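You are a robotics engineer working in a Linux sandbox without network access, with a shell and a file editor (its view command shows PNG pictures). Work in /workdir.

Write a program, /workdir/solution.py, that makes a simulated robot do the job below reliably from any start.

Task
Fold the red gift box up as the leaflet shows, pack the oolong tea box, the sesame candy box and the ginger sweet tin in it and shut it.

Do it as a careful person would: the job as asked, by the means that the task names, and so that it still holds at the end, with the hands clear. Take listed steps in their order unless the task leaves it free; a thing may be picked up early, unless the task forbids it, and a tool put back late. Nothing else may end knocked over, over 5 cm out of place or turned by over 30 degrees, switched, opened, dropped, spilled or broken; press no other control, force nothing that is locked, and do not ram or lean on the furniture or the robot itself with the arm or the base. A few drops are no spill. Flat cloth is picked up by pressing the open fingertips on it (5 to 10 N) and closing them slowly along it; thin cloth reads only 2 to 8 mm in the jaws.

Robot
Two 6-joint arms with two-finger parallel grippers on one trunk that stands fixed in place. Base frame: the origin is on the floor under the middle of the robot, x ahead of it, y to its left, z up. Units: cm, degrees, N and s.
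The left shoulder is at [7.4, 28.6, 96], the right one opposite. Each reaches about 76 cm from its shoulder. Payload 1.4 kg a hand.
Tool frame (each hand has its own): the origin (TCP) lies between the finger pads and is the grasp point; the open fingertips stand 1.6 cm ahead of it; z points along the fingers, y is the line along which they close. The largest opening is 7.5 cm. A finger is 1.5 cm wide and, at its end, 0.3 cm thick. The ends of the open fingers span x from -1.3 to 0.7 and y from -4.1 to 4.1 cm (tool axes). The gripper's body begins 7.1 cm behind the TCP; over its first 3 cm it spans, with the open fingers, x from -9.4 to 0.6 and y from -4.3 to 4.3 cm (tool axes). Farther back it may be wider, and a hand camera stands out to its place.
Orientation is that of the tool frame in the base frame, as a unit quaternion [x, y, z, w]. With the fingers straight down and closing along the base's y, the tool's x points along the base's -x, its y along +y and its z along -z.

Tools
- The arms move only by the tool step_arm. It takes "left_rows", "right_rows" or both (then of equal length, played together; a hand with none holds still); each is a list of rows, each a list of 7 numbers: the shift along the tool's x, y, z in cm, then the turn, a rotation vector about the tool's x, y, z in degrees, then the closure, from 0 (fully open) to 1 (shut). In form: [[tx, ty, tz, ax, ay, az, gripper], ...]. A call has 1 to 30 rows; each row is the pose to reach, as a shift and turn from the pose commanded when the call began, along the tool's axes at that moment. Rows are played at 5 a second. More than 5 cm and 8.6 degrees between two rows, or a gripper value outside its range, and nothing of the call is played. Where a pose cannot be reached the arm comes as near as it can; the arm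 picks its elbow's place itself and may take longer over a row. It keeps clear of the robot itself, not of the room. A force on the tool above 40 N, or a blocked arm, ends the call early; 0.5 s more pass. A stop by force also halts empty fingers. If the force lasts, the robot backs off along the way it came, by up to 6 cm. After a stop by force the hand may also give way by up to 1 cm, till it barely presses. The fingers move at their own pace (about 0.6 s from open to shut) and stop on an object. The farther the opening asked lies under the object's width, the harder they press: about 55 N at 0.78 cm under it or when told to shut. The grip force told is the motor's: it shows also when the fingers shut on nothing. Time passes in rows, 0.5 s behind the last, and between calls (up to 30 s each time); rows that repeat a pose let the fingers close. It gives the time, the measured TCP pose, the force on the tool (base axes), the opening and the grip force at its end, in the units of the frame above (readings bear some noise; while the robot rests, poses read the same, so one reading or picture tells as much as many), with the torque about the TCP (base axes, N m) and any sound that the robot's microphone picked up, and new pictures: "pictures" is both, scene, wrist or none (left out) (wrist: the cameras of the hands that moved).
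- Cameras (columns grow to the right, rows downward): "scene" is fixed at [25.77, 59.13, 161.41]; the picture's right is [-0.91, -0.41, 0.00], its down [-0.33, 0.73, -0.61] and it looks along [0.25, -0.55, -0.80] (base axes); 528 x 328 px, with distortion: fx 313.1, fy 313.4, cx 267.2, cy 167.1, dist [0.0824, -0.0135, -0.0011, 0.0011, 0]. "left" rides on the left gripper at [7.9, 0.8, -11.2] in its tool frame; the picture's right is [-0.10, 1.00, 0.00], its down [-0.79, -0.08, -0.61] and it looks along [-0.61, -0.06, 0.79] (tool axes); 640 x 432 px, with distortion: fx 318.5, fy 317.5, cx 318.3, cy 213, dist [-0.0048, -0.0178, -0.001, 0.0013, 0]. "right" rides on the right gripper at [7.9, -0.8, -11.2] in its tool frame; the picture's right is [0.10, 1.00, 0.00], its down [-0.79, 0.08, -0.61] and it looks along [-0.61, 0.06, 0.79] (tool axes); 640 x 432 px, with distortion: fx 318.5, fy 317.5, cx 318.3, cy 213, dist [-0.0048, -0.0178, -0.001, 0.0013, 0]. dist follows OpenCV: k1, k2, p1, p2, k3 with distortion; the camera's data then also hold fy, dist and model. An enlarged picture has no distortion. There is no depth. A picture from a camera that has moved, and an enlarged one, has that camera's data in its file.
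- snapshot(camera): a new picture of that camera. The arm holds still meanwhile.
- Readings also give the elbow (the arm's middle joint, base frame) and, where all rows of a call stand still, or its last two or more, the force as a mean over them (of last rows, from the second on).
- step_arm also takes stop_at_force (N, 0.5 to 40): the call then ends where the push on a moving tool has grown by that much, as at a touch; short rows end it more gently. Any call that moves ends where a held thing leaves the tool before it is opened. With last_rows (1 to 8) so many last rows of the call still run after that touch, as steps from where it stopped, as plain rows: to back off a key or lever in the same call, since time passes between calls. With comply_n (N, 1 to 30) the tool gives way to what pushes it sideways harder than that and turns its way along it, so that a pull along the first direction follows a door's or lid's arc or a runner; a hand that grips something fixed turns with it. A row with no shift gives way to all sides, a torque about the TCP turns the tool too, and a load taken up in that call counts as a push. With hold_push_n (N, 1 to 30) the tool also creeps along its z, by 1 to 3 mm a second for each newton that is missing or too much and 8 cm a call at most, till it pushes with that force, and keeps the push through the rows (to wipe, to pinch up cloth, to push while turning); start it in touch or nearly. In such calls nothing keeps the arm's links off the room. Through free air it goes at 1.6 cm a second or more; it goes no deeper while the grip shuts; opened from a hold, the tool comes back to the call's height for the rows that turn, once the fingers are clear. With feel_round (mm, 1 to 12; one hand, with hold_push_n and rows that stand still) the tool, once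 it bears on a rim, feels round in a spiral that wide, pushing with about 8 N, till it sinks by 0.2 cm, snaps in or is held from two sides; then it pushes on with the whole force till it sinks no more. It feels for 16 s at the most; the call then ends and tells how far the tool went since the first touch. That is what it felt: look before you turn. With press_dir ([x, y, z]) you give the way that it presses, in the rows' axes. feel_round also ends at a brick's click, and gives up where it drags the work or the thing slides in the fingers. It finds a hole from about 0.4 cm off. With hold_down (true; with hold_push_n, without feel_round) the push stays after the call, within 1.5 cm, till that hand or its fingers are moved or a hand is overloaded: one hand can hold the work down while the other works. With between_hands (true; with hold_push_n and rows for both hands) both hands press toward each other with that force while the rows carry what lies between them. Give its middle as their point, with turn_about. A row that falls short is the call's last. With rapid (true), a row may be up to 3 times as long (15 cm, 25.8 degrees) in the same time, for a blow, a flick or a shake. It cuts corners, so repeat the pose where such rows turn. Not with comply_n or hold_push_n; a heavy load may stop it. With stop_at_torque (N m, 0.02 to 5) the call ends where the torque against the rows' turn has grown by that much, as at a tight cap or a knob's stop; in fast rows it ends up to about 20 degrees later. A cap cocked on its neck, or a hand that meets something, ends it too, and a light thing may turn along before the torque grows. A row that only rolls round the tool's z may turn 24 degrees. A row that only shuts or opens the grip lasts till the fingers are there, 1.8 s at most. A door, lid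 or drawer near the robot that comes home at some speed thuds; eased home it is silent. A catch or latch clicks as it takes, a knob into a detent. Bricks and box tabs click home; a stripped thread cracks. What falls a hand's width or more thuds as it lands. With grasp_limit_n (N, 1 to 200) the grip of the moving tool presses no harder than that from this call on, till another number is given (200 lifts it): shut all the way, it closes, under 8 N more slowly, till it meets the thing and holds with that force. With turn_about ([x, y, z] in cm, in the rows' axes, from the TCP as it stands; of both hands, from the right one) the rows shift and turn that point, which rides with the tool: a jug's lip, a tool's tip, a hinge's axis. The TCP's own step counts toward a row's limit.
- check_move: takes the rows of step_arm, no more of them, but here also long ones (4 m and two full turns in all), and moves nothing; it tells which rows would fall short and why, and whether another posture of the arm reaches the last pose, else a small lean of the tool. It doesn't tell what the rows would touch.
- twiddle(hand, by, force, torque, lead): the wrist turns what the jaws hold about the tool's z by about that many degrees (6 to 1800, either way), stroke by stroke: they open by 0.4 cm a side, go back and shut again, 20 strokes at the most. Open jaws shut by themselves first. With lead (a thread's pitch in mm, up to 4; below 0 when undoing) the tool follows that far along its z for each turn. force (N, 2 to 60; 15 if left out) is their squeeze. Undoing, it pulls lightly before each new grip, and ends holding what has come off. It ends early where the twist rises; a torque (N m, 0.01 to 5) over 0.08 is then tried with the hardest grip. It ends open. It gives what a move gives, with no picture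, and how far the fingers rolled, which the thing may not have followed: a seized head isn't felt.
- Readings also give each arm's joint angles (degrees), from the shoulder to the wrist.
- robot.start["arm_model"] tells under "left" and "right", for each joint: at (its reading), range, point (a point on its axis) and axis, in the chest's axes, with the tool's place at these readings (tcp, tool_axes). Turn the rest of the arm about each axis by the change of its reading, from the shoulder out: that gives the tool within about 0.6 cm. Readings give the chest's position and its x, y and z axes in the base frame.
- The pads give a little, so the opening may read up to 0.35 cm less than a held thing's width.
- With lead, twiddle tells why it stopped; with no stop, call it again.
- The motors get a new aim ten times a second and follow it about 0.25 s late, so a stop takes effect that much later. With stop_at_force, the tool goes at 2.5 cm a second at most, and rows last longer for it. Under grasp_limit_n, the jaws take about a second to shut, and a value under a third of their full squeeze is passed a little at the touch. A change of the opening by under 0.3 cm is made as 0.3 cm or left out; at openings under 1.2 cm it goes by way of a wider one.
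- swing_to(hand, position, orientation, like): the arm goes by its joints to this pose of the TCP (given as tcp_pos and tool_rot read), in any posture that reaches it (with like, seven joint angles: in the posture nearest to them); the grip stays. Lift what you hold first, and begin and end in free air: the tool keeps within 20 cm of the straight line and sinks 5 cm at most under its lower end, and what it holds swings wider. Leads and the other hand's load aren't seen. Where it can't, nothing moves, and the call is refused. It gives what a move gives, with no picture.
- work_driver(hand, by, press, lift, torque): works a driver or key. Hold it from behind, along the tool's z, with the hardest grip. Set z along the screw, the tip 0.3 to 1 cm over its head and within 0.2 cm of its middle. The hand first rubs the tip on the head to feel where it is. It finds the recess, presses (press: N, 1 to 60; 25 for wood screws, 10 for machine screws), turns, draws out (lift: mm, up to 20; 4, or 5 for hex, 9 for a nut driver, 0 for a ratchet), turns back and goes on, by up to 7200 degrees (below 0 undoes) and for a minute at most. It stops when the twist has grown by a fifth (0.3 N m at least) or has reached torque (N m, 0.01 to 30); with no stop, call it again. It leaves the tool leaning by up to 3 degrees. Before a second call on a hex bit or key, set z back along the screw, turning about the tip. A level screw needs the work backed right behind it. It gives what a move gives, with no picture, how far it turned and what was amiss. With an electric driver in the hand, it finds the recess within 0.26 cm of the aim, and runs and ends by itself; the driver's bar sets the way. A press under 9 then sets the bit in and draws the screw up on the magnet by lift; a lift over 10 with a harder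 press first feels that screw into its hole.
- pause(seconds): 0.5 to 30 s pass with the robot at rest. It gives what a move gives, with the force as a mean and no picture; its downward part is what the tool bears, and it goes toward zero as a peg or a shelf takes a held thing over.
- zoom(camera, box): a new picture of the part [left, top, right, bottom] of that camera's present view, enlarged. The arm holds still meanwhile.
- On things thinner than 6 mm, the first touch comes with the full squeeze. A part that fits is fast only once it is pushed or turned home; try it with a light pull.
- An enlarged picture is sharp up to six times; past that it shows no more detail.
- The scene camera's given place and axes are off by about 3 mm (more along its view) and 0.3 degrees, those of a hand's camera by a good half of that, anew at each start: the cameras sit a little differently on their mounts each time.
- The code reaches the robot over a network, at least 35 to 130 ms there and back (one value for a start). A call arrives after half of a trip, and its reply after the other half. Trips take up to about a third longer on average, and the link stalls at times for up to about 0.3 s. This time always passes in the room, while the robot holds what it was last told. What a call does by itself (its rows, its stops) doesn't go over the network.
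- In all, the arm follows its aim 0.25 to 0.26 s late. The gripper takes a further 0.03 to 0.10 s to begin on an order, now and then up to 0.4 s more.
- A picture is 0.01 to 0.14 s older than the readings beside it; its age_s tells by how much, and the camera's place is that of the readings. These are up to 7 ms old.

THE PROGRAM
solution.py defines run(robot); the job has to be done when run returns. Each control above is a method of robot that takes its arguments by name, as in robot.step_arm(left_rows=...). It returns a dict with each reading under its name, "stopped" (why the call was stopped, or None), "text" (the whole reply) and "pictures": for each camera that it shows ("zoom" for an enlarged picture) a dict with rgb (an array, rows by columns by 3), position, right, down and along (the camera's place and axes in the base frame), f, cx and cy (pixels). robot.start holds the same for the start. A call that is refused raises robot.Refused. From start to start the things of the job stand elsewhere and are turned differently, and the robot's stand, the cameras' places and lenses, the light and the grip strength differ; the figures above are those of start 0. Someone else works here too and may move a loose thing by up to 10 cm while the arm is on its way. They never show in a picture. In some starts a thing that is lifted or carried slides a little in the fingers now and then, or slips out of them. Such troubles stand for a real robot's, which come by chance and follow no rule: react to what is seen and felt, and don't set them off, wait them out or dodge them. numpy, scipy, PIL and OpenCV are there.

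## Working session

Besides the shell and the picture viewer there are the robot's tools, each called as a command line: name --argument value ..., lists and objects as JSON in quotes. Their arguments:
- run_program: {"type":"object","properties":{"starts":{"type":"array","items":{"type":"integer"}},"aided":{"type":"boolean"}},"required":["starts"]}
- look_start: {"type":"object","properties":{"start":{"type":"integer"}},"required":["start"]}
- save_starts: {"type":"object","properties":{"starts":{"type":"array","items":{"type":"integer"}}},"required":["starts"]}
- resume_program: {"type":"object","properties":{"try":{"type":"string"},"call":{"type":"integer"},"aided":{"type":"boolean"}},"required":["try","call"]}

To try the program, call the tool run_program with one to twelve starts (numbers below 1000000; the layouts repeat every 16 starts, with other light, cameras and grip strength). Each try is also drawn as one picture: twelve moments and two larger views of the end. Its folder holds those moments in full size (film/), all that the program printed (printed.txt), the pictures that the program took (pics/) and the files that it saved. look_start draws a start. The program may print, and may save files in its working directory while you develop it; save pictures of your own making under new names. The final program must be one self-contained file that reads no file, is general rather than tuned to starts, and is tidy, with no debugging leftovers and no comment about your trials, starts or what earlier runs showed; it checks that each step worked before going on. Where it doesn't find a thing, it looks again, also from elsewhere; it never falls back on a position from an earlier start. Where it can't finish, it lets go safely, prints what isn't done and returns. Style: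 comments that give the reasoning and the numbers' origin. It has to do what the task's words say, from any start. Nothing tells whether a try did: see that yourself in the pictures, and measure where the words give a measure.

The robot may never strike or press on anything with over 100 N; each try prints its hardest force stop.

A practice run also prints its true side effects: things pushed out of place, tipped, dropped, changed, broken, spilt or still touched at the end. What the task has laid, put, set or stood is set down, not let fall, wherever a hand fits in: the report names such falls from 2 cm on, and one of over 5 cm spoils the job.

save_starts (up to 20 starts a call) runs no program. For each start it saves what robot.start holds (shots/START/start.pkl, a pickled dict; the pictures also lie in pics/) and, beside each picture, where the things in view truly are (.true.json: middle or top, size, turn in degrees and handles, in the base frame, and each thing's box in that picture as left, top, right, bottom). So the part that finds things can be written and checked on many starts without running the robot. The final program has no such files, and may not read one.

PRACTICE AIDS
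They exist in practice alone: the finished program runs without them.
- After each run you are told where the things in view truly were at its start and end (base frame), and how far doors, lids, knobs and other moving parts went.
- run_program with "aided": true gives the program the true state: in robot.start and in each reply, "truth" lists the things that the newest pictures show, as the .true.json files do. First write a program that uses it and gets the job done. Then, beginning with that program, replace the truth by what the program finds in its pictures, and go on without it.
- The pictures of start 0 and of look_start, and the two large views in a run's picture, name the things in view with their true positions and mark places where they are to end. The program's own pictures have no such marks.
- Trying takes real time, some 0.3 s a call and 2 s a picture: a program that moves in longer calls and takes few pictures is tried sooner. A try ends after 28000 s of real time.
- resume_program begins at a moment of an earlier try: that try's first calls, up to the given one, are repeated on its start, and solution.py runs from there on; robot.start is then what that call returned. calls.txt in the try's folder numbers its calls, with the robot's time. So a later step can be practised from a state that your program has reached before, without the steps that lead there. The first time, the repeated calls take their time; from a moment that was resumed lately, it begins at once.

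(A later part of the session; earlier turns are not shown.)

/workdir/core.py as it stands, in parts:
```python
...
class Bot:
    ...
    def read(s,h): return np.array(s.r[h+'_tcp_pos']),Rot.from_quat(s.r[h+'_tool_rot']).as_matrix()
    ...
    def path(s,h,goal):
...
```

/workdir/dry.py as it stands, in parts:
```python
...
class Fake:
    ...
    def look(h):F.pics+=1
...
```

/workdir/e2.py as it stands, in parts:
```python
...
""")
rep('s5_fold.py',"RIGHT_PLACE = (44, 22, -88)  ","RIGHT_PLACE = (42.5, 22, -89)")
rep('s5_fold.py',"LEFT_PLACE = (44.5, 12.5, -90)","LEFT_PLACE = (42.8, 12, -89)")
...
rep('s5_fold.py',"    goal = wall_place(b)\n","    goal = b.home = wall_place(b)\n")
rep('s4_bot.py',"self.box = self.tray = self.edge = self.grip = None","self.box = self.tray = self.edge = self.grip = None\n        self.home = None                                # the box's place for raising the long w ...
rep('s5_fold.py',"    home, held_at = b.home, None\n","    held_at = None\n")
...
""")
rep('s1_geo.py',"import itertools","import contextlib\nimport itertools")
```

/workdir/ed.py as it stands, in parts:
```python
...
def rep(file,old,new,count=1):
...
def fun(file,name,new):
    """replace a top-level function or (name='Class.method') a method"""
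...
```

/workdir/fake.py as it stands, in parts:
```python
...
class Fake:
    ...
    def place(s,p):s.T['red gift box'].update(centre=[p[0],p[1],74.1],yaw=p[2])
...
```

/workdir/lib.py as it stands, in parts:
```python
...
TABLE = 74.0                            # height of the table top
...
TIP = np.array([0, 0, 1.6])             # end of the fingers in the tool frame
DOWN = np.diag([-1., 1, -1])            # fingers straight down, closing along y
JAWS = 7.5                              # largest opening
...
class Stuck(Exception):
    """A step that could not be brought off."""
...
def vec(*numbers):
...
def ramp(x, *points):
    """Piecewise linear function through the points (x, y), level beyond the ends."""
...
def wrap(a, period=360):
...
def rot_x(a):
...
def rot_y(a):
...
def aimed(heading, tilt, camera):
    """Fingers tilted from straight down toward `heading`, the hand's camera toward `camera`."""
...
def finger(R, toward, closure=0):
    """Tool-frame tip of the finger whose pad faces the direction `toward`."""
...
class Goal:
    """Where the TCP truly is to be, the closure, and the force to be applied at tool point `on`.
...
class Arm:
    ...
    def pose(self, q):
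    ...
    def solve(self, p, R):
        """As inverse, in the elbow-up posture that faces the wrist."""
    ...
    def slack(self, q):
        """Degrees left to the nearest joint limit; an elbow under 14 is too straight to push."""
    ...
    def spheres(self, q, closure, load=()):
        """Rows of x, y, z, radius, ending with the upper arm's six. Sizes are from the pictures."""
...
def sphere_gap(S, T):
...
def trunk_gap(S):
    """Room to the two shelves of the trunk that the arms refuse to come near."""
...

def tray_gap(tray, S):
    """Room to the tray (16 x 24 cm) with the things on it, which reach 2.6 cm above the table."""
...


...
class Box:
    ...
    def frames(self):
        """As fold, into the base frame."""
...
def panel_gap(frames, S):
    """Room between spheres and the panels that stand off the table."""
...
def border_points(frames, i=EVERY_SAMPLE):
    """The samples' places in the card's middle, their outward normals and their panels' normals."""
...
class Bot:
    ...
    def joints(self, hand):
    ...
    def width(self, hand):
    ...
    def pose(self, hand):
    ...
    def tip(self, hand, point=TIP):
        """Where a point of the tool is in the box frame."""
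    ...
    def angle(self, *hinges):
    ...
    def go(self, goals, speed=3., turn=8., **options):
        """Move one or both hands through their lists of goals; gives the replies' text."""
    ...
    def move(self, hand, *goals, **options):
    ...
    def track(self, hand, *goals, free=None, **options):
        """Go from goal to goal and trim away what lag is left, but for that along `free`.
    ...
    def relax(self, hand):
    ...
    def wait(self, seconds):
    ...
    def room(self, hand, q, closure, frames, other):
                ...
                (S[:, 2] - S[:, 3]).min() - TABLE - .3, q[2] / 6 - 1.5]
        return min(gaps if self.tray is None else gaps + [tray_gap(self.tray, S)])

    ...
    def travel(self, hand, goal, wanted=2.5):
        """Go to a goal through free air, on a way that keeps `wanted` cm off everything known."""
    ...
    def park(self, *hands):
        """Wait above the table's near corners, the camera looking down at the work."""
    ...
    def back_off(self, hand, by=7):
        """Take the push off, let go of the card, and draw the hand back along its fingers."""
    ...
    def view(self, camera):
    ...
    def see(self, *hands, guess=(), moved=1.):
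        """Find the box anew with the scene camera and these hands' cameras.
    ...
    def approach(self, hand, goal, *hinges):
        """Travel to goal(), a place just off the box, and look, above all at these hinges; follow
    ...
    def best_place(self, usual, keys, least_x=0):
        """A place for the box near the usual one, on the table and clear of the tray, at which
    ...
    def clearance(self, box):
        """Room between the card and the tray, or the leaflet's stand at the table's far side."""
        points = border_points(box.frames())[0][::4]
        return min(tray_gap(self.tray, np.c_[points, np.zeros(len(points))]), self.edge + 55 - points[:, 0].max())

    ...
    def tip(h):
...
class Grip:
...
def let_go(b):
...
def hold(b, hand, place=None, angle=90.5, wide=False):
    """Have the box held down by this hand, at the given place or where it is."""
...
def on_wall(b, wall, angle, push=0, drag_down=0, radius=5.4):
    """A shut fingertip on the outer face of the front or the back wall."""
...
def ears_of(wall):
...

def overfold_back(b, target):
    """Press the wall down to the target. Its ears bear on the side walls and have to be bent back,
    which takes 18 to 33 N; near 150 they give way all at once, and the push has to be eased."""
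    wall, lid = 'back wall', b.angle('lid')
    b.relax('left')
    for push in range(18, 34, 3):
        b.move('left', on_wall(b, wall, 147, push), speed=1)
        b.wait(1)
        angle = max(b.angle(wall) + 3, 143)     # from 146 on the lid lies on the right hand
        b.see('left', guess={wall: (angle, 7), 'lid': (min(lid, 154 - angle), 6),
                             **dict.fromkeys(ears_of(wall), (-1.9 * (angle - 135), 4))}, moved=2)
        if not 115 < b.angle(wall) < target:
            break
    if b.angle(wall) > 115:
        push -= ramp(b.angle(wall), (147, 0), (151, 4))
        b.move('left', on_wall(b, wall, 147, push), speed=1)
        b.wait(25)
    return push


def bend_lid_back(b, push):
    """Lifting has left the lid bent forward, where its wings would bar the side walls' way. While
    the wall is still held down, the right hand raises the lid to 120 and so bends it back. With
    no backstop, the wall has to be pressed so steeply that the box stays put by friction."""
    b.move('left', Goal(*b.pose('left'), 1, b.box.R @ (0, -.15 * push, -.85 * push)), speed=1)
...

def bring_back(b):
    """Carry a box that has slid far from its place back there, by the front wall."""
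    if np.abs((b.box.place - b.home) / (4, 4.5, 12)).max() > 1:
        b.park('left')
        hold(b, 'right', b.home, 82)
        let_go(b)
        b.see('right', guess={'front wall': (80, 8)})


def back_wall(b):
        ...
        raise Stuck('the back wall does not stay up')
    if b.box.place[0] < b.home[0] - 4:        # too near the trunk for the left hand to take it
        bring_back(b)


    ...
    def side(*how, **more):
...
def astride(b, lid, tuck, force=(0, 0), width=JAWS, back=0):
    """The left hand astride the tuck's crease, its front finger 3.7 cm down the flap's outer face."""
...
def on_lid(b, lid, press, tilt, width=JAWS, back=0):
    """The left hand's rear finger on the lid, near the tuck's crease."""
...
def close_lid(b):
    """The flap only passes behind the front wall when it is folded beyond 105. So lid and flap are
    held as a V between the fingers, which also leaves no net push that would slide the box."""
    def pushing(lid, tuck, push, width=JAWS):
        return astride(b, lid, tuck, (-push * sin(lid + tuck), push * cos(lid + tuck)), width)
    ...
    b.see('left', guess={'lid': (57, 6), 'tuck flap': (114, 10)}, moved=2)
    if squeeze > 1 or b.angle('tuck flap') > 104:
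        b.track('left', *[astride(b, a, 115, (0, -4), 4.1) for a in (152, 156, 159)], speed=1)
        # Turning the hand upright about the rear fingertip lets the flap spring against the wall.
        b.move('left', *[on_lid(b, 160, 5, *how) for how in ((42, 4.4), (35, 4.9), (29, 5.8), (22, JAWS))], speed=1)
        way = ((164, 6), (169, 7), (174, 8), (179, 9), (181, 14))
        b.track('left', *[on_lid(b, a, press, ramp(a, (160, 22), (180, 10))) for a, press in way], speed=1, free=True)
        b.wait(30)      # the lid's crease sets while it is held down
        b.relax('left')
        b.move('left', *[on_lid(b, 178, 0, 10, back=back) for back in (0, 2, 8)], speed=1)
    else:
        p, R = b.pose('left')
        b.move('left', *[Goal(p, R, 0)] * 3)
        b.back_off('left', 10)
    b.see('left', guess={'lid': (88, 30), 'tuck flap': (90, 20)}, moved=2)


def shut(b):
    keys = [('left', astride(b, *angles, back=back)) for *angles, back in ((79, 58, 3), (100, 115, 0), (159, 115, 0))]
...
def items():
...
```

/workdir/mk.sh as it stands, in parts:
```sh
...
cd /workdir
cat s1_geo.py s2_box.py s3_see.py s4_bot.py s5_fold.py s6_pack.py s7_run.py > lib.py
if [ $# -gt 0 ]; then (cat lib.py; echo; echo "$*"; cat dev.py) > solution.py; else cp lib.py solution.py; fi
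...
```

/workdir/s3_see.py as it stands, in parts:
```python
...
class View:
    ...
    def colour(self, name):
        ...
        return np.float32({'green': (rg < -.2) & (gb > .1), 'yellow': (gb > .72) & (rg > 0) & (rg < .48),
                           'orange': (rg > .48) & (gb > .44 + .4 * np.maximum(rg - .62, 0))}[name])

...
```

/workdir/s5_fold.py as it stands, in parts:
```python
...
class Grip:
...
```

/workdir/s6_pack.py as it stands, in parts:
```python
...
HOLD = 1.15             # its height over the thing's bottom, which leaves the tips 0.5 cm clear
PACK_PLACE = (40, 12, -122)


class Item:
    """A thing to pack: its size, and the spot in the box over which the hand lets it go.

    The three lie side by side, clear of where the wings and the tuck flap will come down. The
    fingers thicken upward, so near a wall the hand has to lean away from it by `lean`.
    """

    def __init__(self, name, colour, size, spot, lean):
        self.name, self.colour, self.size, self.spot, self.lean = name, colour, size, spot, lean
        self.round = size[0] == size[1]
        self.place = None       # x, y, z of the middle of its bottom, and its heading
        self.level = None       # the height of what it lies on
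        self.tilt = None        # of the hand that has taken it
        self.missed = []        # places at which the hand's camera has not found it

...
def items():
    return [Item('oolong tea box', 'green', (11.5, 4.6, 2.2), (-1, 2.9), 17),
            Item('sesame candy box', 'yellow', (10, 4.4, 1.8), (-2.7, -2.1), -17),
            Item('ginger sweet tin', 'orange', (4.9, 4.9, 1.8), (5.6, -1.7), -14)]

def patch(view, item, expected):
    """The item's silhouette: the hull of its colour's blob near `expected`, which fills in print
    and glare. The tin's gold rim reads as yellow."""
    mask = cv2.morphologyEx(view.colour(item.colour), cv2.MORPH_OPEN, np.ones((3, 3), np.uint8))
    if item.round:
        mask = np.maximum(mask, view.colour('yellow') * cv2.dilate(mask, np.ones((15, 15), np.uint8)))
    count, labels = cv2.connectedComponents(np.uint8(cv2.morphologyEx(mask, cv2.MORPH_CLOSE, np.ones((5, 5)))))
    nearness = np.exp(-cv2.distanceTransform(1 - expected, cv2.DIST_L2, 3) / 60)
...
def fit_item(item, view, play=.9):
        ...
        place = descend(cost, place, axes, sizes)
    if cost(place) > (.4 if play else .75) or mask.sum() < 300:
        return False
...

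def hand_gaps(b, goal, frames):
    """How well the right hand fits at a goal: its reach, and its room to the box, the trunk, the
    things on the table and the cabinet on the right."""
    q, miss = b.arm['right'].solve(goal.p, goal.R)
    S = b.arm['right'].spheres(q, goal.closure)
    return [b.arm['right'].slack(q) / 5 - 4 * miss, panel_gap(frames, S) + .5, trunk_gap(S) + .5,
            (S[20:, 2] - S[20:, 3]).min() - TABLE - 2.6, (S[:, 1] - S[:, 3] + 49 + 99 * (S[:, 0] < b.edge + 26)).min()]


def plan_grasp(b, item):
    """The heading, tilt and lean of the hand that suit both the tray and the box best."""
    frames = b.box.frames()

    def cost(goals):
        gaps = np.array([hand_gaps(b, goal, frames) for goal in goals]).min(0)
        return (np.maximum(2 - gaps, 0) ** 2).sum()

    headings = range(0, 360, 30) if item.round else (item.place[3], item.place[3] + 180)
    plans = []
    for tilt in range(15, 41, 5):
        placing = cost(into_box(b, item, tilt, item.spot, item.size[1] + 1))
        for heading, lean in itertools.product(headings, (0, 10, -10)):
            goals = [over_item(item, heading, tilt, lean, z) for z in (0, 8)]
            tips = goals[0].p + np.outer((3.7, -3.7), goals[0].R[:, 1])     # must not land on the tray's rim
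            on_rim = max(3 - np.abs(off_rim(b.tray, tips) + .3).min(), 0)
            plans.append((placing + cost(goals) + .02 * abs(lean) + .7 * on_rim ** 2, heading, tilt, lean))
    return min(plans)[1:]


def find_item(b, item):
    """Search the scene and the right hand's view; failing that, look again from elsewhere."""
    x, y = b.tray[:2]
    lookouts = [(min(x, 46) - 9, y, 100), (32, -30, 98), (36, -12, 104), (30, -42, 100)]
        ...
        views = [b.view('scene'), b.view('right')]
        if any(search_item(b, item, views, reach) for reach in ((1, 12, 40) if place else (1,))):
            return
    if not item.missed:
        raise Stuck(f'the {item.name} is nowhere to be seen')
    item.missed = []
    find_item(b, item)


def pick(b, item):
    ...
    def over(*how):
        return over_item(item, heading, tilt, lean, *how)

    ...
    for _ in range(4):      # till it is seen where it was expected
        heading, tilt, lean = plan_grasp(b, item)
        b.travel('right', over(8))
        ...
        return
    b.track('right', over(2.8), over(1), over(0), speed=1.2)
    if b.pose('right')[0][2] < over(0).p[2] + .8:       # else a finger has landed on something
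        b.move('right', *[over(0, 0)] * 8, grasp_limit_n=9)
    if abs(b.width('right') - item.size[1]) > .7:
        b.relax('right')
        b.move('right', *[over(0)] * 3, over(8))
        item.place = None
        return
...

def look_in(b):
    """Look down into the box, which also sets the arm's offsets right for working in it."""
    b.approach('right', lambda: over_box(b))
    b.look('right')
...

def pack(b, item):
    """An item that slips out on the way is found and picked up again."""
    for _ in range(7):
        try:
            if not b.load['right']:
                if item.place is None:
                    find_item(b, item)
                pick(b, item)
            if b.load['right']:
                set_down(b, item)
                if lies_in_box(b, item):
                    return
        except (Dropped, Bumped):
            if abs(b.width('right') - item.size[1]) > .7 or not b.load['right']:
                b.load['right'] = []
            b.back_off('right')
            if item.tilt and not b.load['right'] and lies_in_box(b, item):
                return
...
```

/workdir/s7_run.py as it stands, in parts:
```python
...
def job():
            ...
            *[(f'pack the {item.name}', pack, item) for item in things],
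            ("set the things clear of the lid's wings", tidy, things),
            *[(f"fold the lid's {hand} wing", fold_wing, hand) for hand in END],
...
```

View /workdir/v.png

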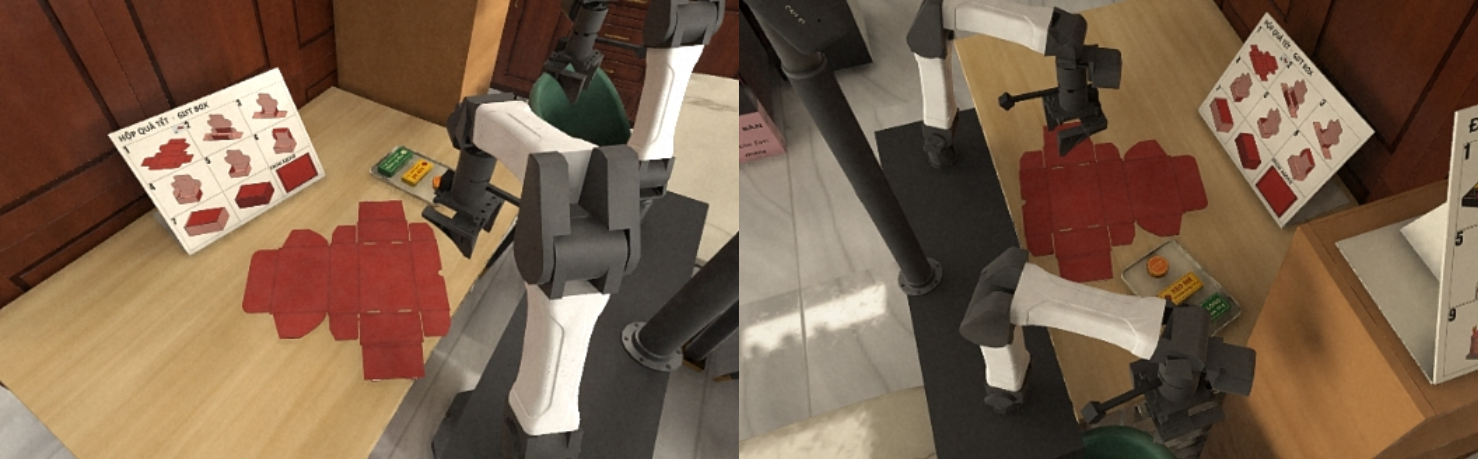

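```bash
cd /workdir && cat > t22.py <<'E'
from t14 import *
for s,pl in (('97',(50,-25,74.4,12)),('91',(64,-29,74.4,90))):
    b=load('runs/087_start'+s,9);it=items()[0];it.place=vec(*pl);h,t,l=plan_grasp(b,it);print(s,b.edge,h,t,l)
    b.move=lambda hand,*G,**k:[print(g.p.round(),b.arm[hand].solve(g.p,g.R)[0].round(),'minY',S[(S[:,1]-S[:,3]).argmin()].round(),'maxX',S[(S[:,0]+S[:,3]).argmax()].round(),'%.1f'%sphere_gap(S,b.arm['left'].spheres(b.joints('left'),0)),'%.1f'%panel_gap(b.box.frames(),S)) for g in G[::3] for S in [b.arm[hand].spheres(b.arm[hand].solve(g.p,g.R)[0],0)]]
    b.travel('right',over_item(it,h,t,l,8))
E
python3 t22.py
```

```text
97 17.5 192.0 20 -10
[37. 12. 91.] [55. 56. 36. 69. 92. -4.] minY [ 11. -23. 100.   4.] maxX [44. 15. 99.  1.] 11.7 3.5
[ 33.  14. 103.] [60. 45. 34. 70. 94. -6.] minY [ 10. -23. 102.   4.] maxX [ 39.  17. 112.   1.] 13.8 9.0
[ 29.  14. 114.] [65. 33. 33. 70. 96. -8.] minY [  9. -24. 103.   4.] maxX [ 33.  15. 124.   1.] 11.6 9.0
[ 24.  11. 124.] [ 70.  21.  31.  71.  97. -10.] minY [  8. -25. 103.   4.] maxX [ 28.  10. 125.   1.] 15.5 9.0
[ 32.   8. 121.] [ 58.  23.  32.  72.  95. -11.] minY [  9. -26. 103.   4.] maxX [ 36.   6. 121.   0.] 19.6 9.0
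[ 39.   2. 119.] [ 46.  26.  32.  73.  92. -12.] minY [ 10. -26. 103.   4.] maxX [ 43.   2. 129.   1.] 25.5 9.0
[ 45.  -4. 116.] [ 34.  28.  33.  74.  89. -13.] minY [ 11. -27. 103.   4.] maxX [ 49.  -5. 126.   1.] 31.9 9.0
[ 50. -12. 114.] [ 22.  31.  33.  75.  86. -14.] minY [ 12. -28. 103.   4.] maxX [ 54. -13. 123.   1.] 40.4 9.0
[ 53. -21. 111.] [ 10.  33.  34.  76.  83. -15.] minY [ 12. -29. 103.   4.] maxX [ 58. -23. 121.   1.] 50.1 9.0
[ 54. -30. 109.] [ -2.  35.  35.  77.  80. -15.] minY [ 52. -35. 114.   1.] maxX [ 59. -33. 118.   1.] 54.2 9.0
[ 53. -39. 107.] [-14.  38.  35.  78.  78. -16.] minY [ 51. -44. 110.   1.] maxX [ 58. -44. 115.   1.] 55.6 9.0
[ 54. -37. 103.] [-11.  36.  46.  70.  77. -14.] minY [ 51. -42. 108.   1.] maxX [ 59. -41. 111.   1.] 55.3 9.0
[ 54. -34. 100.] [ -8.  34.  58.  62.  77. -12.] minY [ 52. -40. 104.   1.] maxX [ 60. -39. 107.   1.] 54.9 9.0
[ 53. -32.  96.] [ -6.  33.  69.  55.  77. -10.] minY [ 47. -36. 119.   3.] maxX [ 57. -35. 115.   3.] 54.6 9.0
[ 51. -29.  92.] [-3. 31. 81. 47. 77. -8.] minY [ 46. -34. 115.   3.] maxX [ 56. -33. 111.   3.] 54.3 9.0
[ 49. -27.  88.] [-0. 29. 92. 39. 76. -6.] minY [ 45. -32. 112.   3.] maxX [ 55. -30. 107.   3.] 54.0 9.0
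[ 46. -25.  84.] [  2.  27. 103.  31.  76.  -4.] minY [ 12. -30. 103.   4.] maxX [ 52. -28. 104.   3.] 53.7 9.0
91 26.5 270.0 30 10
[36. 13. 91.] [ 57.  56.  38.  66.  94. -10.] minY [ 11. -23. 100.   4.] maxX [42. 17. 98.  1.] 10.1 2.7
[ 31.  19. 101.] [ 67.  52.  28.  67. 102. -10.] minY [  9. -22. 101.   4.] maxX [ 35.  23. 110.   1.] 7.2 9.0
[ 35.  17. 104.] [ 63.  50.  24.  68. 100. -16.] minY [ 10. -23. 101.   4.] maxX [ 39.  16. 105.   1.] 10.8 9.0
[ 43.  11. 103.] [ 51.  50.  25.  70.  94. -27.] minY [ 11. -24. 101.   4.] maxX [ 47.  10. 105.   1.] 15.7 5.5
[ 50.   3. 103.] [ 40.  51.  24.  71.  88. -37.] minY [ 12. -25. 101.   4.] maxX [ 53.   2. 104.   1.] 22.4 5.2
[ 55.  -5. 103.] [ 28.  51.  24.  73.  82. -48.] minY [ 13. -26. 101.   4.] maxX [ 59.  -6. 104.   1.] 31.5 9.0
[ 59. -14. 102.] [ 16.  51.  24.  75.  77. -58.] minY [ 14. -28. 101.   4.] maxX [ 62. -15. 104.   1.] 41.2 9.0
[ 61. -24. 102.] [  5.  51.  24.  77.  71. -68.] minY [ 55. -36. 109.   2.] maxX [ 64. -25. 104.   1.] 50.8 9.0
[ 61. -33. 102.] [ -7.  51.  24.  78.  65. -79.] minY [ 55. -45. 109.   2.] maxX [ 65. -34. 104.   1.] 55.2 9.0
[ 59. -43. 103.] [-19.  52.  24.  80.  59. -89.] minY [ 53. -55. 109.   2.] maxX [ 63. -44. 103.   0.] 56.8 9.0
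[ 57. -52. 103.] [-30.  52.  24.  82.  53. -99.] minY [ 50. -64. 109.   2.] maxX [ 60. -53. 104.   0.] 58.2 9.0
[ 56. -55. 101.] [ -34.   54.   24.   82.   50. -106.] minY [ 49. -67. 106.   2.] maxX [ 60. -56. 102.   0.] 58.8 9.0
[ 60. -46.  94.] [ -23.   61.   26.   79.   54. -104.] minY [ 56. -59. 100.   2.] maxX [ 64. -46.  95.   1.] 57.7 9.0
[ 62. -36.  86.] [ -11.   68.   27.   76.   57. -103.] minY [ 61. -49.  93.   2.] maxX [ 65. -42. 103.   3.] 56.2 9.0
```

```bash
cd /workdir && cat > /tmp/e.py <<'E'
from ed import *
rep('s1_geo.py','''def tray_gap(tray, S):''','''def furniture_gap(edge, S):
    """Room to the cabinet at the table's right end, and to the leaflet's stand at its far side."""
    x, y, _, r = S.T
    cabinet = np.maximum(edge + 26 - x, y + 49)
    return (np.minimum(cabinet, edge + 55 - x) - r).min()


def tray_gap(tray, S):''')
rep('s4_bot.py','''gaps + [tray_gap(self.tray, S)])''','''gaps + [tray_gap(self.tray, S), furniture_gap(self.edge, S)])''')
rep('s4_bot.py','''        """Room between the card and the tray, or the leaflet's stand at the table's far side."""
        points = border_points(box.frames())[0][::4]
        return min(tray_gap(self.tray, np.c_[points, np.zeros(len(points))]), self.edge + 55 - points[:, 0].max())''',
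'''        """Room between the card and the things around it."""
        points = border_points(box.frames())[0][::4]
        S = np.c_[points, np.zeros(len(points))]
        return min(tray_gap(self.tray, S), furniture_gap(self.edge, S))''')
fun('s5_fold.py','bring_back','''def bring_back(b):
    """Carry a box that has slid far from its place back there, by the front wall."""
    if np.abs((b.box.place - b.home) / (4, 4.5, 12)).max() > 1:
        b.park('right')
        hold(b, 'left', b.home, 82)
        let_go(b)
        b.see('left', guess={'front wall': (80, 8)})
''')
rep('s5_fold.py','''    if b.box.place[0] < b.home[0] - 4:        # too near the trunk for the left hand to take it
        bring_back(b)
''','')
fun('s5_fold.py','overfold_back','''def overfold_back(b, target):
    """Press the wall down to the target. Its ears bear on the side walls and have to be bent back,
    which takes 18 to 33 N; near 150 they give way all at once, and the push has to be eased.
    The arm hides most of the wall, so a reading counts only as far as it suits the push."""
    wall, lid = 'back wall', min(b.angle('lid'), 10)
    b.relax('left')
    for push in range(18, 34, 3):
        b.move('left', on_wall(b, wall, 147, push), speed=1)
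        b.wait(1)
        usual = ramp(push, (18, 143), (24, 148.5), (33, 154))   # from 146 on the lid lies on the right hand
        guess = {wall: (usual, 7), 'lid': (min(lid, 154 - usual), 6),
                 **dict.fromkeys(ears_of(wall), (-1.9 * (usual - 135), 4))}
        b.see('left', guess=guess, moved=2)
        if b.angle(wall) < 115:
            return push
        if abs(b.angle(wall) - usual) > 3:
            b.box.angles.update({name: angle for name, (angle, _) in guess.items()})
        if b.angle(wall) >= target:
            break
    push -= ramp(b.angle(wall), (147, 0), (151, 4))
    b.move('left', on_wall(b, wall, 147, push), speed=1)
    b.wait(25)
    return push
''')
rep('s5_fold.py','''    held as a V between the fingers, which also leaves no net push that would slide the box."""''',
'''    held as a V between the fingers, which also leaves no net push that would slide the box.
    Tells whether the lid has gone all the way down."""''')
rep('s5_fold.py','''    if squeeze > 1 or b.angle('tuck flap') > 104:
        b.track('left', *[astride(b, a, 115, (0, -4), 4.1) for a in (152, 156, 159)], speed=1)
        # Turning the hand upright about the rear fingertip lets the flap spring against the wall.
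        b.move('left', *[on_lid(b, 160, 5, *how) for how in ((42, 4.4), (35, 4.9), (29, 5.8), (22, JAWS))], speed=1)
        way = ((164, 6), (169, 7), (174, 8), (179, 9), (181, 14))
        b.track('left', *[on_lid(b, a, press, ramp(a, (160, 22), (180, 10))) for a, press in way], speed=1, free=True)
        b.wait(30)      # the lid's crease sets while it is held down
        b.relax('left')
        b.move('left', *[on_lid(b, 178, 0, 10, back=back) for back in (0, 2, 8)], speed=1)
    else:
        p, R = b.pose('left')
        b.move('left', *[Goal(p, R, 0)] * 3)
        b.back_off('left', 10)
    b.see('left', guess={'lid': (88, 30), 'tuck flap': (90, 20)}, moved=2)
''','''    if squeeze < 1 and b.angle('tuck flap') < 104:
        b.move('left', *[Goal(*b.pose('left'), 0)] * 3)
        b.back_off('left', 10)
        return False
    b.track('left', *[astride(b, a, 115, (0, -4), 4.1) for a in (152, 156, 159)], speed=1)
    # Turning the hand upright about the rear fingertip lets the flap spring against the wall.
    b.move('left', *[on_lid(b, 160, 5, *how) for how in ((42, 4.4), (35, 4.9), (29, 5.8), (22, JAWS))], speed=1)
    return press_lid(b, ((164, 6), (169, 7), (174, 8), (179, 9), (181, 14)))


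def press_lid(b, way):
    """Press the lid home through these pairs of angle and force, and tell whether it has got there.
    A shut lid lies between the walls and shows no edge, so its height is felt: 6.9 cm when it is
    shut, and 8.2 when a wing has landed on something."""
    b.track('left', *[on_lid(b, a, press, ramp(a, (160, 22), (180, 10))) for a, press in way], speed=1, free=True)
    b.wait(30)      # the lid's crease sets while it is held down
    height = b.tip('left', finger(b.box.R.T @ b.pose('left')[1], (0, -1, 0)))[2]
    b.relax('left')
    b.move('left', *[on_lid(b, 178, 0, 10, back=back) for back in (0, 2, 8)], speed=1)
    return height < 7.6
''')
print(open('s5_fold.py').read().count('def shut'))
E
python3 /tmp/e.py; python3 - <<'E'
import sys;sys.path.insert(0,'/workdir')
from lib import *
R=rot_x(10)@rot_y(-27)@DOWN
print(R@(finger(R,(0,-1,0))-TIP))
E
sed -n '/^def fold_flap/,/^# -.*side walls/p' s5_fold.py
```

```text
1
[0.         3.74226946 0.65986308]
def fold_flap(b, hand, flap, touch, entry, parents):
    """Push a flap round to 150 with a shut fingertip and hold it, till it stays at 90 by itself.

    touch(angle, push, back) is the fingertip on the flap, entry(angle) the way to it from outside.
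    `parents` tells by how much the hinges that carry the flap may give.
    """
    def measure(angle, spread):
        b.see(hand, guess={flap: (angle, spread), **{name: (b.angle(name), give) for name, give in parents.items()}})
        return b.angle(flap)

    def lag(goal):
        p, R = b.pose(hand)
        return np.linalg.norm(goal.p + goal.R @ TIP - p - R @ TIP)

    def stroke(b, target, lower):
        def on(angle, push=0):
            return touch(angle, push, 0).shifted((0, 0, -lower * ramp(angle, (40, 0), (90, 1))))

        b.approach(hand, lambda: entry(b.angle(flap))[0], flap, *[name for name in parents if parents[name] > 4])
        start = b.angle(*parents)
        b.move(hand, *entry(b.angle(flap))[1:], speed=2)
        for aim in np.arange(148, min(b.angle(flap), 100) - 8, -11)[::-1]:
            b.track(hand, on(aim, 1), speed=1.5)
            if lag(on(aim, 1)) > 3:     # the flap has jammed, and more force would only bend its wall
                break
        reached = measure(min(range(-20, 170, 4), key=lambda a: lag(on(a))) - 3, 30)
        if b.angle(*parents) > start + 14:      # the tip has got behind the panel that carries the flap
            reached = 40
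        for _ in range(3):
            if not 100 < reached < target:
                break
            aim += min(15, target + 2 - reached)
            b.track(hand, on(aim, 1), speed=1)
            reached = measure(reached + 5, 8)
        b.relax(hand)
        if reached > 100:
            b.wait(25)
            b.move(hand, *[on(a) for a in (*np.arange(aim - 12, 60, -12), 60)], speed=1.5)
            b.move(hand, touch(60, 0, 7), touch(60, 0, 8).shifted((0, 0, 4)))
        else:
            b.back_off(hand, 8)
        if measure(88 if reached > 100 else reached, 15) < 110:
            return reached > 100
        # No crease keeps that much, so the flap has been mistaken: look again from its other side.
        b.travel(hand, entry(0)[0])
        measure(60, 30)
        return False

    # Only a flap that has been held overfolded is taken to stay where it is seen. A tip that has
    # slipped over its rounded corner takes it lower down the next time.
    target, lower, held = 149, 0, True
    for _ in range(6):
        if held and b.angle(flap) >= 86.5:
            return
        held = attempt(b, hand, stroke, target, lower)
        target, lower = (target + 3, lower) if held else (target, min(lower + .5, 1) * (b.angle(flap) > 45))
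    if b.angle(flap) < 85:
        raise Stuck(f'the {flap} does not stay folded')


def on_ear(b, hand, which, angle, push=0, back=0, clear=0):
    """A shut fingertip on an ear, or `back` from that along the fingers, or `clear` of its face."""
    s, name = END[hand], f'{hand} {which} ear'
    if which == 'front':
        R = aimed(90 + s * ramp(angle, (20, 55), (100, 80 if s > 0 else 64)), 34, 270 + 70 * s)
        radius, y = ramp(angle, (20, 5), (70, 4.5)), -DEPTH - 4.2
    else:
        # The hand lies low, its finger plates turned down, to pass under the wing. Drawing the tip
        # toward the crease on the way keeps the wall from tipping inward.
        R = aimed(90 + s * ramp(angle, (30, 73), (80, 48), (143, 20)), ramp(angle, (-20, 54), (15, 62), (143, 60)),
                  270 - s * ramp(angle, (0, 5), (45, 30)))
        radius, y = ramp(angle, (17, 4.75), (35, 4.9), (90, 3.6), (125, 4.4)), DEPTH + ramp(angle, (70, 3), (120, 4))
    normal = b.box.normal(name, {name: angle})
    place = b.box.point(name, (s * (10 + radius), y, -.6 - clear), {name: angle})
    if which == 'back' and angle < 17:
        # The ear still crosses the line of the fingers, so it is their flat side that bears on its end.
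        beside = vec(.29 * s, .96, 0)
        end = b.box.point(name, (s * 16.05, DEPTH + 4, 0), {name: angle})
        place = end + ramp(angle, (-45, 2.6), (17, 1.5)) * R[:, 2] + (ramp(angle, (0, .85), (17, .6)) + clear) * beside
    return b.at(place - back * R[:, 2], R, 1, force=2 * push * normal)


def fold_ears(b, hand):
    """The back ear goes first: the folded front ear would be in the hand's way."""
    def back(angle, *how, **more):
        return on_ear(b, hand, 'back', angle, *how, **more)

    def front(angle, *how, **more):
        return on_ear(b, hand, 'front', angle, *how, **more)

    fold_flap(b, hand, hand + ' back ear', back,
              lambda a: [back(a, back=4.5, clear=1.8), back(a, back=2, clear=1.8), back(a, clear=1.5)],
              {'back wall': 4})
    fold_flap(b, hand, hand + ' front ear', front,
              lambda a: [front(a - 15, back=6), front(a - 19, back=3), front(a - 20)], {})


def on_wing(b, hand, angle, push=0, back=0, radius=None, lid=None):
    """The lid's crease is soft, so the lid gives as the wing is pushed: 15 degrees forward while the
    push is across it, and back in the end. A tip that does not follow it slides behind the lid."""
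    s, name = END[hand], hand + ' lid wing'
    R = aimed(90 + s * ramp(angle, (0, 88 if s > 0 else 76), (50, 72), (100, 40)), 65, 270 - s * ramp(angle, (60, 0), (90, 30)))
    lid = b.angle('lid') if lid is None else lid
    lid += push * ramp(angle, (-8, 0), (10, 11), (25, 15), (50, 11), (90, 0)) + ramp(angle, (80, 0), (150, -8))
    angles = {name: angle, 'lid': lid}
    radius = radius or ramp(angle, (0, 4.8), (50, 4.4), (100, 4.1), (140, 4.3))
    place = b.box.point(name, (s * (9.18 + radius), 18.4, -.6), angles) - back * R[:, 2]
    return b.at(place, R, 1, force=3 * push * b.box.normal(name, angles))


def fold_wing(b, hand):
    lid = None      # as it rests before the push

    def entry(angle):
        nonlocal lid
        lid = b.angle('lid')
        return [wing(angle - 10, radius=8.5), wing(angle - 14, radius=7), wing(angle - 20)]

    def wing(angle, *how, **more):
        return on_wing(b, hand, angle, *how, lid=lid, **more)

    keys = [(hand, wing(a, radius=r)) for a, r in ((-10, 8.5), (60, 4), (150, 4))]
    keys += [(h, Grip.pose(b.box, h, True)) for h in END]
    hold(b, OTHER[hand], b.best_place((42.5, 12, -91), keys), wide=True)
    fold_flap(b, hand, hand + ' lid wing', wing, entry, {'lid': 9})
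    b.park(hand)


# ----------------------------------------------------------------------------------- side walls
```

```bash
cd /workdir && cat > /tmp/e.py <<'E'
from ed import *
fun('s5_fold.py','shut','''def press_again(b):
    b.box.angles.update({'lid': 85, 'tuck flap': 90})
    b.approach('left', lambda: on_lid(b, 172, 0, 15, back=4))
    return press_lid(b, ((172, 2), (177, 9), (181, 14), (183, 20)))


def shut(b):
    keys = [('left', astride(b, *angles, back=back)) for *angles, back in ((79, 58, 3), (100, 115, 0), (159, 115, 0))]
    if b.angle('lid') < 70:
        hold(b, 'left', b.best_place((41, 11, -92), keys + [('left', Grip.pose(b.box, 'left', True))]), wide=True)
        let_go(b)
    for _ in range(4):
        home = attempt(b, 'left', close_lid if b.angle('lid') < 70 else press_again)
        b.see('left', guess={'lid': (88, 30), 'tuck flap': (90, 20)}, moved=2)
        if home and b.angle('lid') > 70:        # it has not sprung up again
            b.box.angles.update({'lid': 90, 'tuck flap': 90})
            b.park('left')
            return
    raise Stuck('the lid does not stay shut')
''')
rep('s6_pack.py','''    """A thing to pack: its size, and the spot in the box over which the hand lets it go.

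    The three lie side by side, clear of where the wings and the tuck flap will come down. The
    fingers thicken upward, so near a wall the hand has to lean away from it by `lean`.
    """

    def __init__(self, name, colour, size, spot, lean):
        self.name, self.colour, self.size, self.spot, self.lean = name, colour, size, spot, lean
''','''    """A thing to pack: its size, and the spot in the box over which the hand lets it go.

    The three lie side by side, clear of where the wings and the tuck flap will come down; none may
    reach further to the right than its `limit`. The fingers thicken upward, so near a wall the
    hand has to lean away from it by `lean`.
    """

    def __init__(self, name, colour, size, spot, limit, lean):
        self.name, self.colour, self.size = name, colour, size
        self.spot, self.limit, self.lean = spot, limit, lean
''')
rep('s6_pack.py','''        self.tilt = None        # of the hand that has taken it
''','''        self.tilt = None        # of the hand that brings it into the box
        self.plans = []         # heading, tilt and lean of the grasps that have come to nothing
''')
rep('s6_pack.py','''(11.5, 4.6, 2.2), (-1, 2.9), 17),''','''(11.5, 4.6, 2.2), (-1, 2.9), WINGS, 17),''')
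rep('s6_pack.py','''(10, 4.4, 1.8), (-2.7, -2.1), -17),''','''(10, 4.4, 1.8), (-3.2, -2.1), 2.9, -17),''')
rep('s6_pack.py','''(4.9, 4.9, 1.8), (5.6, -1.7), -14)]''','''(4.9, 4.9, 1.8), (5.8, -1.7), WINGS, -14)]''')
rep('s6_pack.py','''PACK_PLACE = (40, 12, -122)
''','''WINGS = 8.7             # the lid's wings come down just beyond this X, at either end
PACK_PLACE = (40, 12, -122)
''')
rep('s6_pack.py','''    and glare. The tin's gold rim reads as yellow."""
    mask = cv2.morphologyEx(view.colour(item.colour), cv2.MORPH_OPEN, np.ones((3, 3), np.uint8))
    if item.round:
        mask = np.maximum(mask, view.colour('yellow') * cv2.dilate(mask, np.ones((15, 15), np.uint8)))
''','''    and glare. Glare turns the tin's lid pink, and its gold rim reads as yellow."""
    mask = view.colour(item.colour)
    if item.round:
        mask = np.maximum(mask, view.colour('pink') * cv2.dilate(expected, np.ones((9, 9), np.uint8)))
    mask = cv2.morphologyEx(mask, cv2.MORPH_OPEN, np.ones((3, 3), np.uint8))
    if item.round:
        mask = np.maximum(mask, view.colour('yellow') * cv2.dilate(mask, np.ones((15, 15), np.uint8)))
''')
rep('s3_see.py',''''orange': (rg > .48)''',''''pink': (rg > .28) & (rg < .6) & (gb > .1) & (gb < .45),
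                           'orange': (rg > .48)''')
rep('s6_pack.py','''    if cost(place) > (.4 if play else .75) or mask.sum() < 300:''','''    if cost(place) > (.4 if play else .55) or mask.sum() < 300:''')
fun('s6_pack.py','hand_gaps','''def hand_gaps(b, goal, frames):
    """How well the right hand fits at a goal: its reach, and its room to the box, the trunk, the
    things on the table and the furniture."""
    q, miss = b.arm['right'].solve(goal.p, goal.R)
    S = b.arm['right'].spheres(q, goal.closure)
    return [b.arm['right'].slack(q) / 5 - 4 * miss, panel_gap(frames, S) + .5, 1.5 * trunk_gap(S),
            (S[20:, 2] - S[20:, 3]).min() - TABLE - 2.6, furniture_gap(b.edge, S)]
''')
fun('s6_pack.py','plan_grasp','''def plan_grasp(b, item):
    """The heading, tilt and lean of the hand at the tray and its tilt in the box that suit both
    places best. Where the two tilts differ, the item comes level in the fingers as it is set down."""
    frames = b.box.frames()

    def cost(goals):
        gaps = np.array([hand_gaps(b, goal, frames) for goal in goals]).min(0)
        return (np.maximum(2 - gaps, 0) ** 2).sum()

    placing = {tilt: cost(into_box(b, item, tilt, item.spot, item.size[1] + 1)) for tilt in range(15, 41, 5)}
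    headings = range(0, 360, 30) if item.round else (item.place[3], item.place[3] + 180)
    plans = []
    for plan in itertools.product(headings, range(10, 41, 5), (0, 10, -10)):
        _, tilt, lean = plan
        goals = [over_item(item, *plan, z) for z in (0, 4, 8)]
        tips = goals[0].p + np.outer((3.7, -3.7), goals[0].R[:, 1])     # must not land on the tray's rim
        on_rim = max(3 - np.abs(off_rim(b.tray, tips) + .3).min(), 0)
        tried = sum(np.exp(-np.linalg.norm(wrap(vec(*plan) - old) / (50, 12, 25))) for old in item.plans)
        in_box, later = min((placing[t] + .03 * (t - tilt) ** 2, t) for t in placing)
        plans.append((in_box + cost(goals) + .02 * (abs(lean) + tilt) + .7 * on_rim ** 2 + 6 * tried, plan, later))
    return min(plans)[1:]
''')
rep('s6_pack.py','''    """Search the scene and the right hand's view; failing that, look again from elsewhere."""''','''    """Search the scene and the right hand's view; failing that, look again from elsewhere.
    Tells whether the item is seen on the tray or the table."""''')
rep('s6_pack.py','''if place else (1,))):
            return
    if not item.missed:
        raise Stuck(f'the {item.name} is nowhere to be seen')
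    item.missed = []
    find_item(b, item)
''','''if place else (1,))):
            return True
    missed, item.missed = item.missed, []
    return bool(missed) and find_item(b, item)
''')
rep('s6_pack.py','''        return over_item(item, heading, tilt, lean, *how)''','''        return over_item(item, *plan, *how)''')
rep('s6_pack.py','''        heading, tilt, lean = plan_grasp(b, item)''','''        plan, tilt = plan_grasp(b, item)''')
rep('s6_pack.py','''    b.track('right', over(2.8), over(1), over(0), speed=1.2)
    if b.pose('right')[0][2] < over(0).p[2] + .8:       # else a finger has landed on something
        b.move('right', *[over(0, 0)] * 8, grasp_limit_n=9)
    if abs(b.width('right') - item.size[1]) > .7:
        b.relax('right')
''','''    b.track('right', over(2.8), over(1), over(0), speed=1.2)
    if b.pose('right')[0][2] < over(0).p[2] + .8:       # else a finger has landed on something
        b.move('right', *[over(0, 0)] * 8, grasp_limit_n=9)
    if abs(b.width('right') - item.size[1]) > .7:
        item.plans.append(plan)
        b.relax('right')
''')
fun('s6_pack.py','look_in','''def look_in(b, item=None):
    """Look down into the box, which also sets the arm's offsets right for working in it."""
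    b.approach('right', lambda: over_box(b, item))
    b.look('right')
''')
fun('s6_pack.py','over_box','''def over_box(b, item=None):
    """The camera looks ahead of the fingers, so for the box's right end it has to stand further back."""
    x, tilt = (5, 9) if item and item.spot[0] > 0 else (2.5, 14)
    return b.at((x, -1, 13), rot_x(4) @ aimed(180, tilt, 0), 0, PADS)
''')
rep('s6_pack.py','''    look_in(b)
    item.place = vec(*b.box.origin''','''    look_in(b, item)
    item.place = vec(*b.box.origin''')
fun('s6_pack.py','pack','''def bring_in(b, item):
    """An item that slips out on the way is found and picked up again."""
    for _ in range(7):
        try:
            if not b.load['right']:
                if item.place is None and not find_item(b, item):
                    if item.tilt and lies_in_box(b, item):
                        return
                    raise Stuck(f'the {item.name} is nowhere to be seen')
                pick(b, item)
            if b.load['right']:
                set_down(b, item)
                if lies_in_box(b, item):
                    return
        except (Dropped, Bumped):
            if abs(b.width('right') - item.size[1]) > .7 or not b.load['right']:
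                b.load['right'], item.place = [], None
            near_box = np.linalg.norm(b.tip('right')[:2]) < 18
            b.back_off('right')
            if near_box and item.tilt and not b.load['right'] and lies_in_box(b, item):
                return
    raise Stuck(f'the {item.name} cannot be brought into the box')
''')
fun('s6_pack.py','tidy','''def pack(b, item):
    """See that the item lies in the box, and within its part of the floor."""
    for _ in range(3):
        if not (item.tilt and lies_in_box(b, item)):
            bring_in(b, item)
        x = (item.corners(item.place) - b.box.origin) @ b.box.R[:, 0]
        if -WINGS < x.min() and x.max() < item.limit:
            return
        attempt(b, 'right', slide_item, item)


def check_packing(b, things):
    """One thing may have pushed another aside."""
    for item in things[:-1]:
        item.limit = WINGS
        pack(b, item)
''')
rep('s7_run.py','''("set the things clear of the lid's wings", tidy, things)''','''("set the things clear of the lid's wings", check_packing, things)''')
E
python3 /tmp/e.py; ./mk.sh; grep -n "tidy\|plan_grasp\|over_box\|lies_in" dry.py | head; python3 t17.py 087_start89 831 833 087_start97 888 087_start95 669 087_start92 880 087_start98 819; cat > t23.py <<'E'
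from t14 import *
import time
for d in sorted(glob.glob('runs/08[67]_start*')):
    if not glob.glob(d+'/step9.pkl'):continue
    b=load(d,9);tr=pickle.load(open(d+'/step9.pkl','rb'))[5];out=[]
    for it in items():
        t=tr[it.name];it.place=vec(*t['centre'][:2],74.4,t['yaw']);t0=time.process_time();plan,later=plan_grasp(b,it);dt=time.process_time()-t0
        g=np.array([hand_gaps(b,over_item(it,*plan,z),b.box.frames()) for z in (0,2,4,6,8)]).min(0)
        out.append('%3.0f %d %3d /%d %s %.0fs'%(wrap(plan[0]),plan[1],plan[2],later,np.minimum(g,9).round().astype(int),dt))
    print(d[-2:],' | '.join(out),np.array(hand_gaps(b,over_box(b,it),b.box.frames())).round())
E
python3 t23.py
```

```text
52:    b.learn=lambda *a:0;out=[];bp=b.best_place;b.best_place=lambda *a:out.append(bp(*a)) or out[-1];plans=[];lib.plan_grasp=lambda *a:plans.append(_pg(*a)) or plans[-1];t0=time.process_time()
54:        if step is tidy:continue
60:_t=drag_tracks;_pg=plan_grasp
831 True [ 33.2 -12.   73.9   0. ] [ 34.1 -12.6  74.4  48. ] prior err [-0.3 -1.1  0.1 -2.5  3.3 -1.7] area mask/true 4171 4792.0 along [-0.56  0.8  -0.2 ]
833 True [ 33.4 -12.4  74.4   0. ] [ 34.1 -12.6  74.4  48. ] prior err [-0.3 -1.2  0.  -2.7  3.2 -1.8] area mask/true 7487 7858.0 along [-0.56  0.8  -0.21]
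888 False [  36.     8.5   74.3 -122.5] [46.2 -9.4 74.4 10. ] prior err [ 0.5 -0.8 -0.1 -1.2 -1.2  1.7] area mask/true 557 31796.5 along [ 0.41  0.67 -0.61]
669 True [ 42.8 -12.8  74.2   0. ] [ 43.1 -13.   74.4  30. ] prior err [-0.2 -0.   0.3  2.1  0.4 -1.1] area mask/true 4174 4525.0 along [-0.51  0.77 -0.39]
880 True [ 39.5   8.5  75.3 -98.3] [39.4  8.9 75.5  2. ] prior err [ 0.1 -1.8 -1.2 -2.7  3.5 -0.3] area mask/true 5895 6631.0 along [ 0.09  0.78 -0.61]
819 True [  37.1   10.2   74.9 -123.4] [ 37.9   8.9  75.3 -49. ] prior err [-0.9 -1.  -0.5 -5.   0.4  1.3] area mask/true 5726 6992.0 along [ 0.42  0.66 -0.62]
76 -166 20  10 /20 [3 9 9 4 9] 2s | -166 40   0 /40 [9 9 9 2 9] 2s | -90 40  10 /40 [6 9 9 2 9] 10s [ 4.  3. 16. 16. 34.]
78 102 20  10 /20 [4 9 1 4 9] 1s | 102 35   0 /35 [2 9 6 3 9] 1s | -180 15   0 /15 [9 9 8 5 9] 7s [ 3.  3. 14. 16. 28.]
79 -150 20 -10 /20 [9 9 9 4 9] 1s | -150 40   0 /40 [8 9 9 2 9] 2s | -90 35   0 /35 [8 4 9 3 9] 8s [ 3.  2. 14. 16. 29.]
80 125 20 -10 /20 [9 8 9 4 9] 2s | 125 40   0 /40 [9 9 9 2 9] 2s | -150 40   0 /40 [8 9 3 2 4] 8s [ 3.  1. 14. 16. 29.]
81 -162 35  10 /35 [9 9 9 3 9] 2s | -162 40   0 /40 [8 7 8 2 9] 2s | -60 40   0 /40 [1 3 9 2 9] 8s [ 2. -0. 17. 16. 24.]
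83 -78 20  10 /20 [6 9 9 4 9] 2s | -78 25   0 /25 [5 5 9 5 9] 1s | -180 20   0 /20 [9 2 5 5 9] 8s [ 4. -0. 13. 16. 29.]
85 -175 20  10 /20 [9 9 4 4 8] 2s | -175 35   0 /40 [5 9 0 3 9] 2s | -90 40   0 /40 [4 9 9 2 7] 8s [ 3.  1. 14. 16. 29.]
87 133 20 -10 /20 [9 7 9 4 9] 1s | 133 40   0 /40 [8 9 2 2 9] 2s | -120 25   0 /25 [7 9 2 5 8] 8s [ 3.  2. 13. 16. 30.]
88 -76 20  10 /20 [5 7 9 4 9] 1s | -76 40   0 /40 [2 9 9 2 9] 1s | -150 35 -10 /40 [ 3  9 -1  3  9] 8s [ 4.  2. 13. 16. 27.]
89 -132 20  10 /20 [9 9 9 4 9] 2s | -132 40   0 /40 [7 7 5 2 9] 2s | -60 40 -10 /40 [2 2 8 2 9] 8s [ 4.  2. 13. 16. 29.]
90 -175 35 -10 /35 [ 4  9 -1  3  6] 2s | -175 35 -10 /35 [ 3  9 -1  3  9] 2s | -90 15   0 /15 [9 8 4 5 9] 8s [ 3. -1. 13. 16. 27.]
91 -93 10  10 /20 [-2  9  9  4  4] 2s |  87 35 -10 /40 [1 9 9 3 9] 1s | -180 40   0 /40 [8 9 8 2 9] 8s [ 4.  1. 13. 16. 32.]
92 -166 20  10 /20 [3 9 9 4 9] 2s | -166 30   0 /30 [9 9 9 4 9] 2s | -90 30  10 /30 [6 9 9 4 9] 11s [ 4.  1. 15. 16. 34.]
93 -95 20 -10 /20 [8 5 9 4 9] 2s | -95 40   0 /40 [8 7 9 2 9] 2s | -180 35   0 /35 [9 6 9 3 9] 8s [ 4.  2. 13. 16. 29.]
94 102 20  10 /20 [4 9 1 4 9] 1s | 102 40  10 /40 [2 5 6 2 9] 1s | -150 40   0 /40 [6 9 3 2 9] 8s [ 4.  1. 13. 16. 27.]
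95 -150 20  10 /20 [9 9 9 4 9] 2s | -150 40   0 /40 [8 9 9 2 9] 2s | -90 35   0 /35 [8 4 9 3 9] 8s [ 3.  2. 14. 16. 29.]
96 125 20  10 /20 [3 8 9 4 9] 2s | 125 40   0 /40 [9 9 9 2 9] 2s | -150 40   0 /40 [8 9 3 2 4] 8s [ 4.  2. 14. 16. 29.]
97 -169 20  10 /20 [9 9 9 4 9] 2s | -169 40   0 /40 [9 7 9 2 9] 2s | -90 30   0 /30 [8 2 9 4 9] 8s [ 3.  3. 13. 16. 27.]
98 -164 20 -10 /20 [9 9 6 4 9] 2s | -164 40   0 /40 [6 9 2 2 9] 2s | 120 40   0 /40 [9 9 9 2 9] 7s [ 3.  1. 14. 16. 29.]
```

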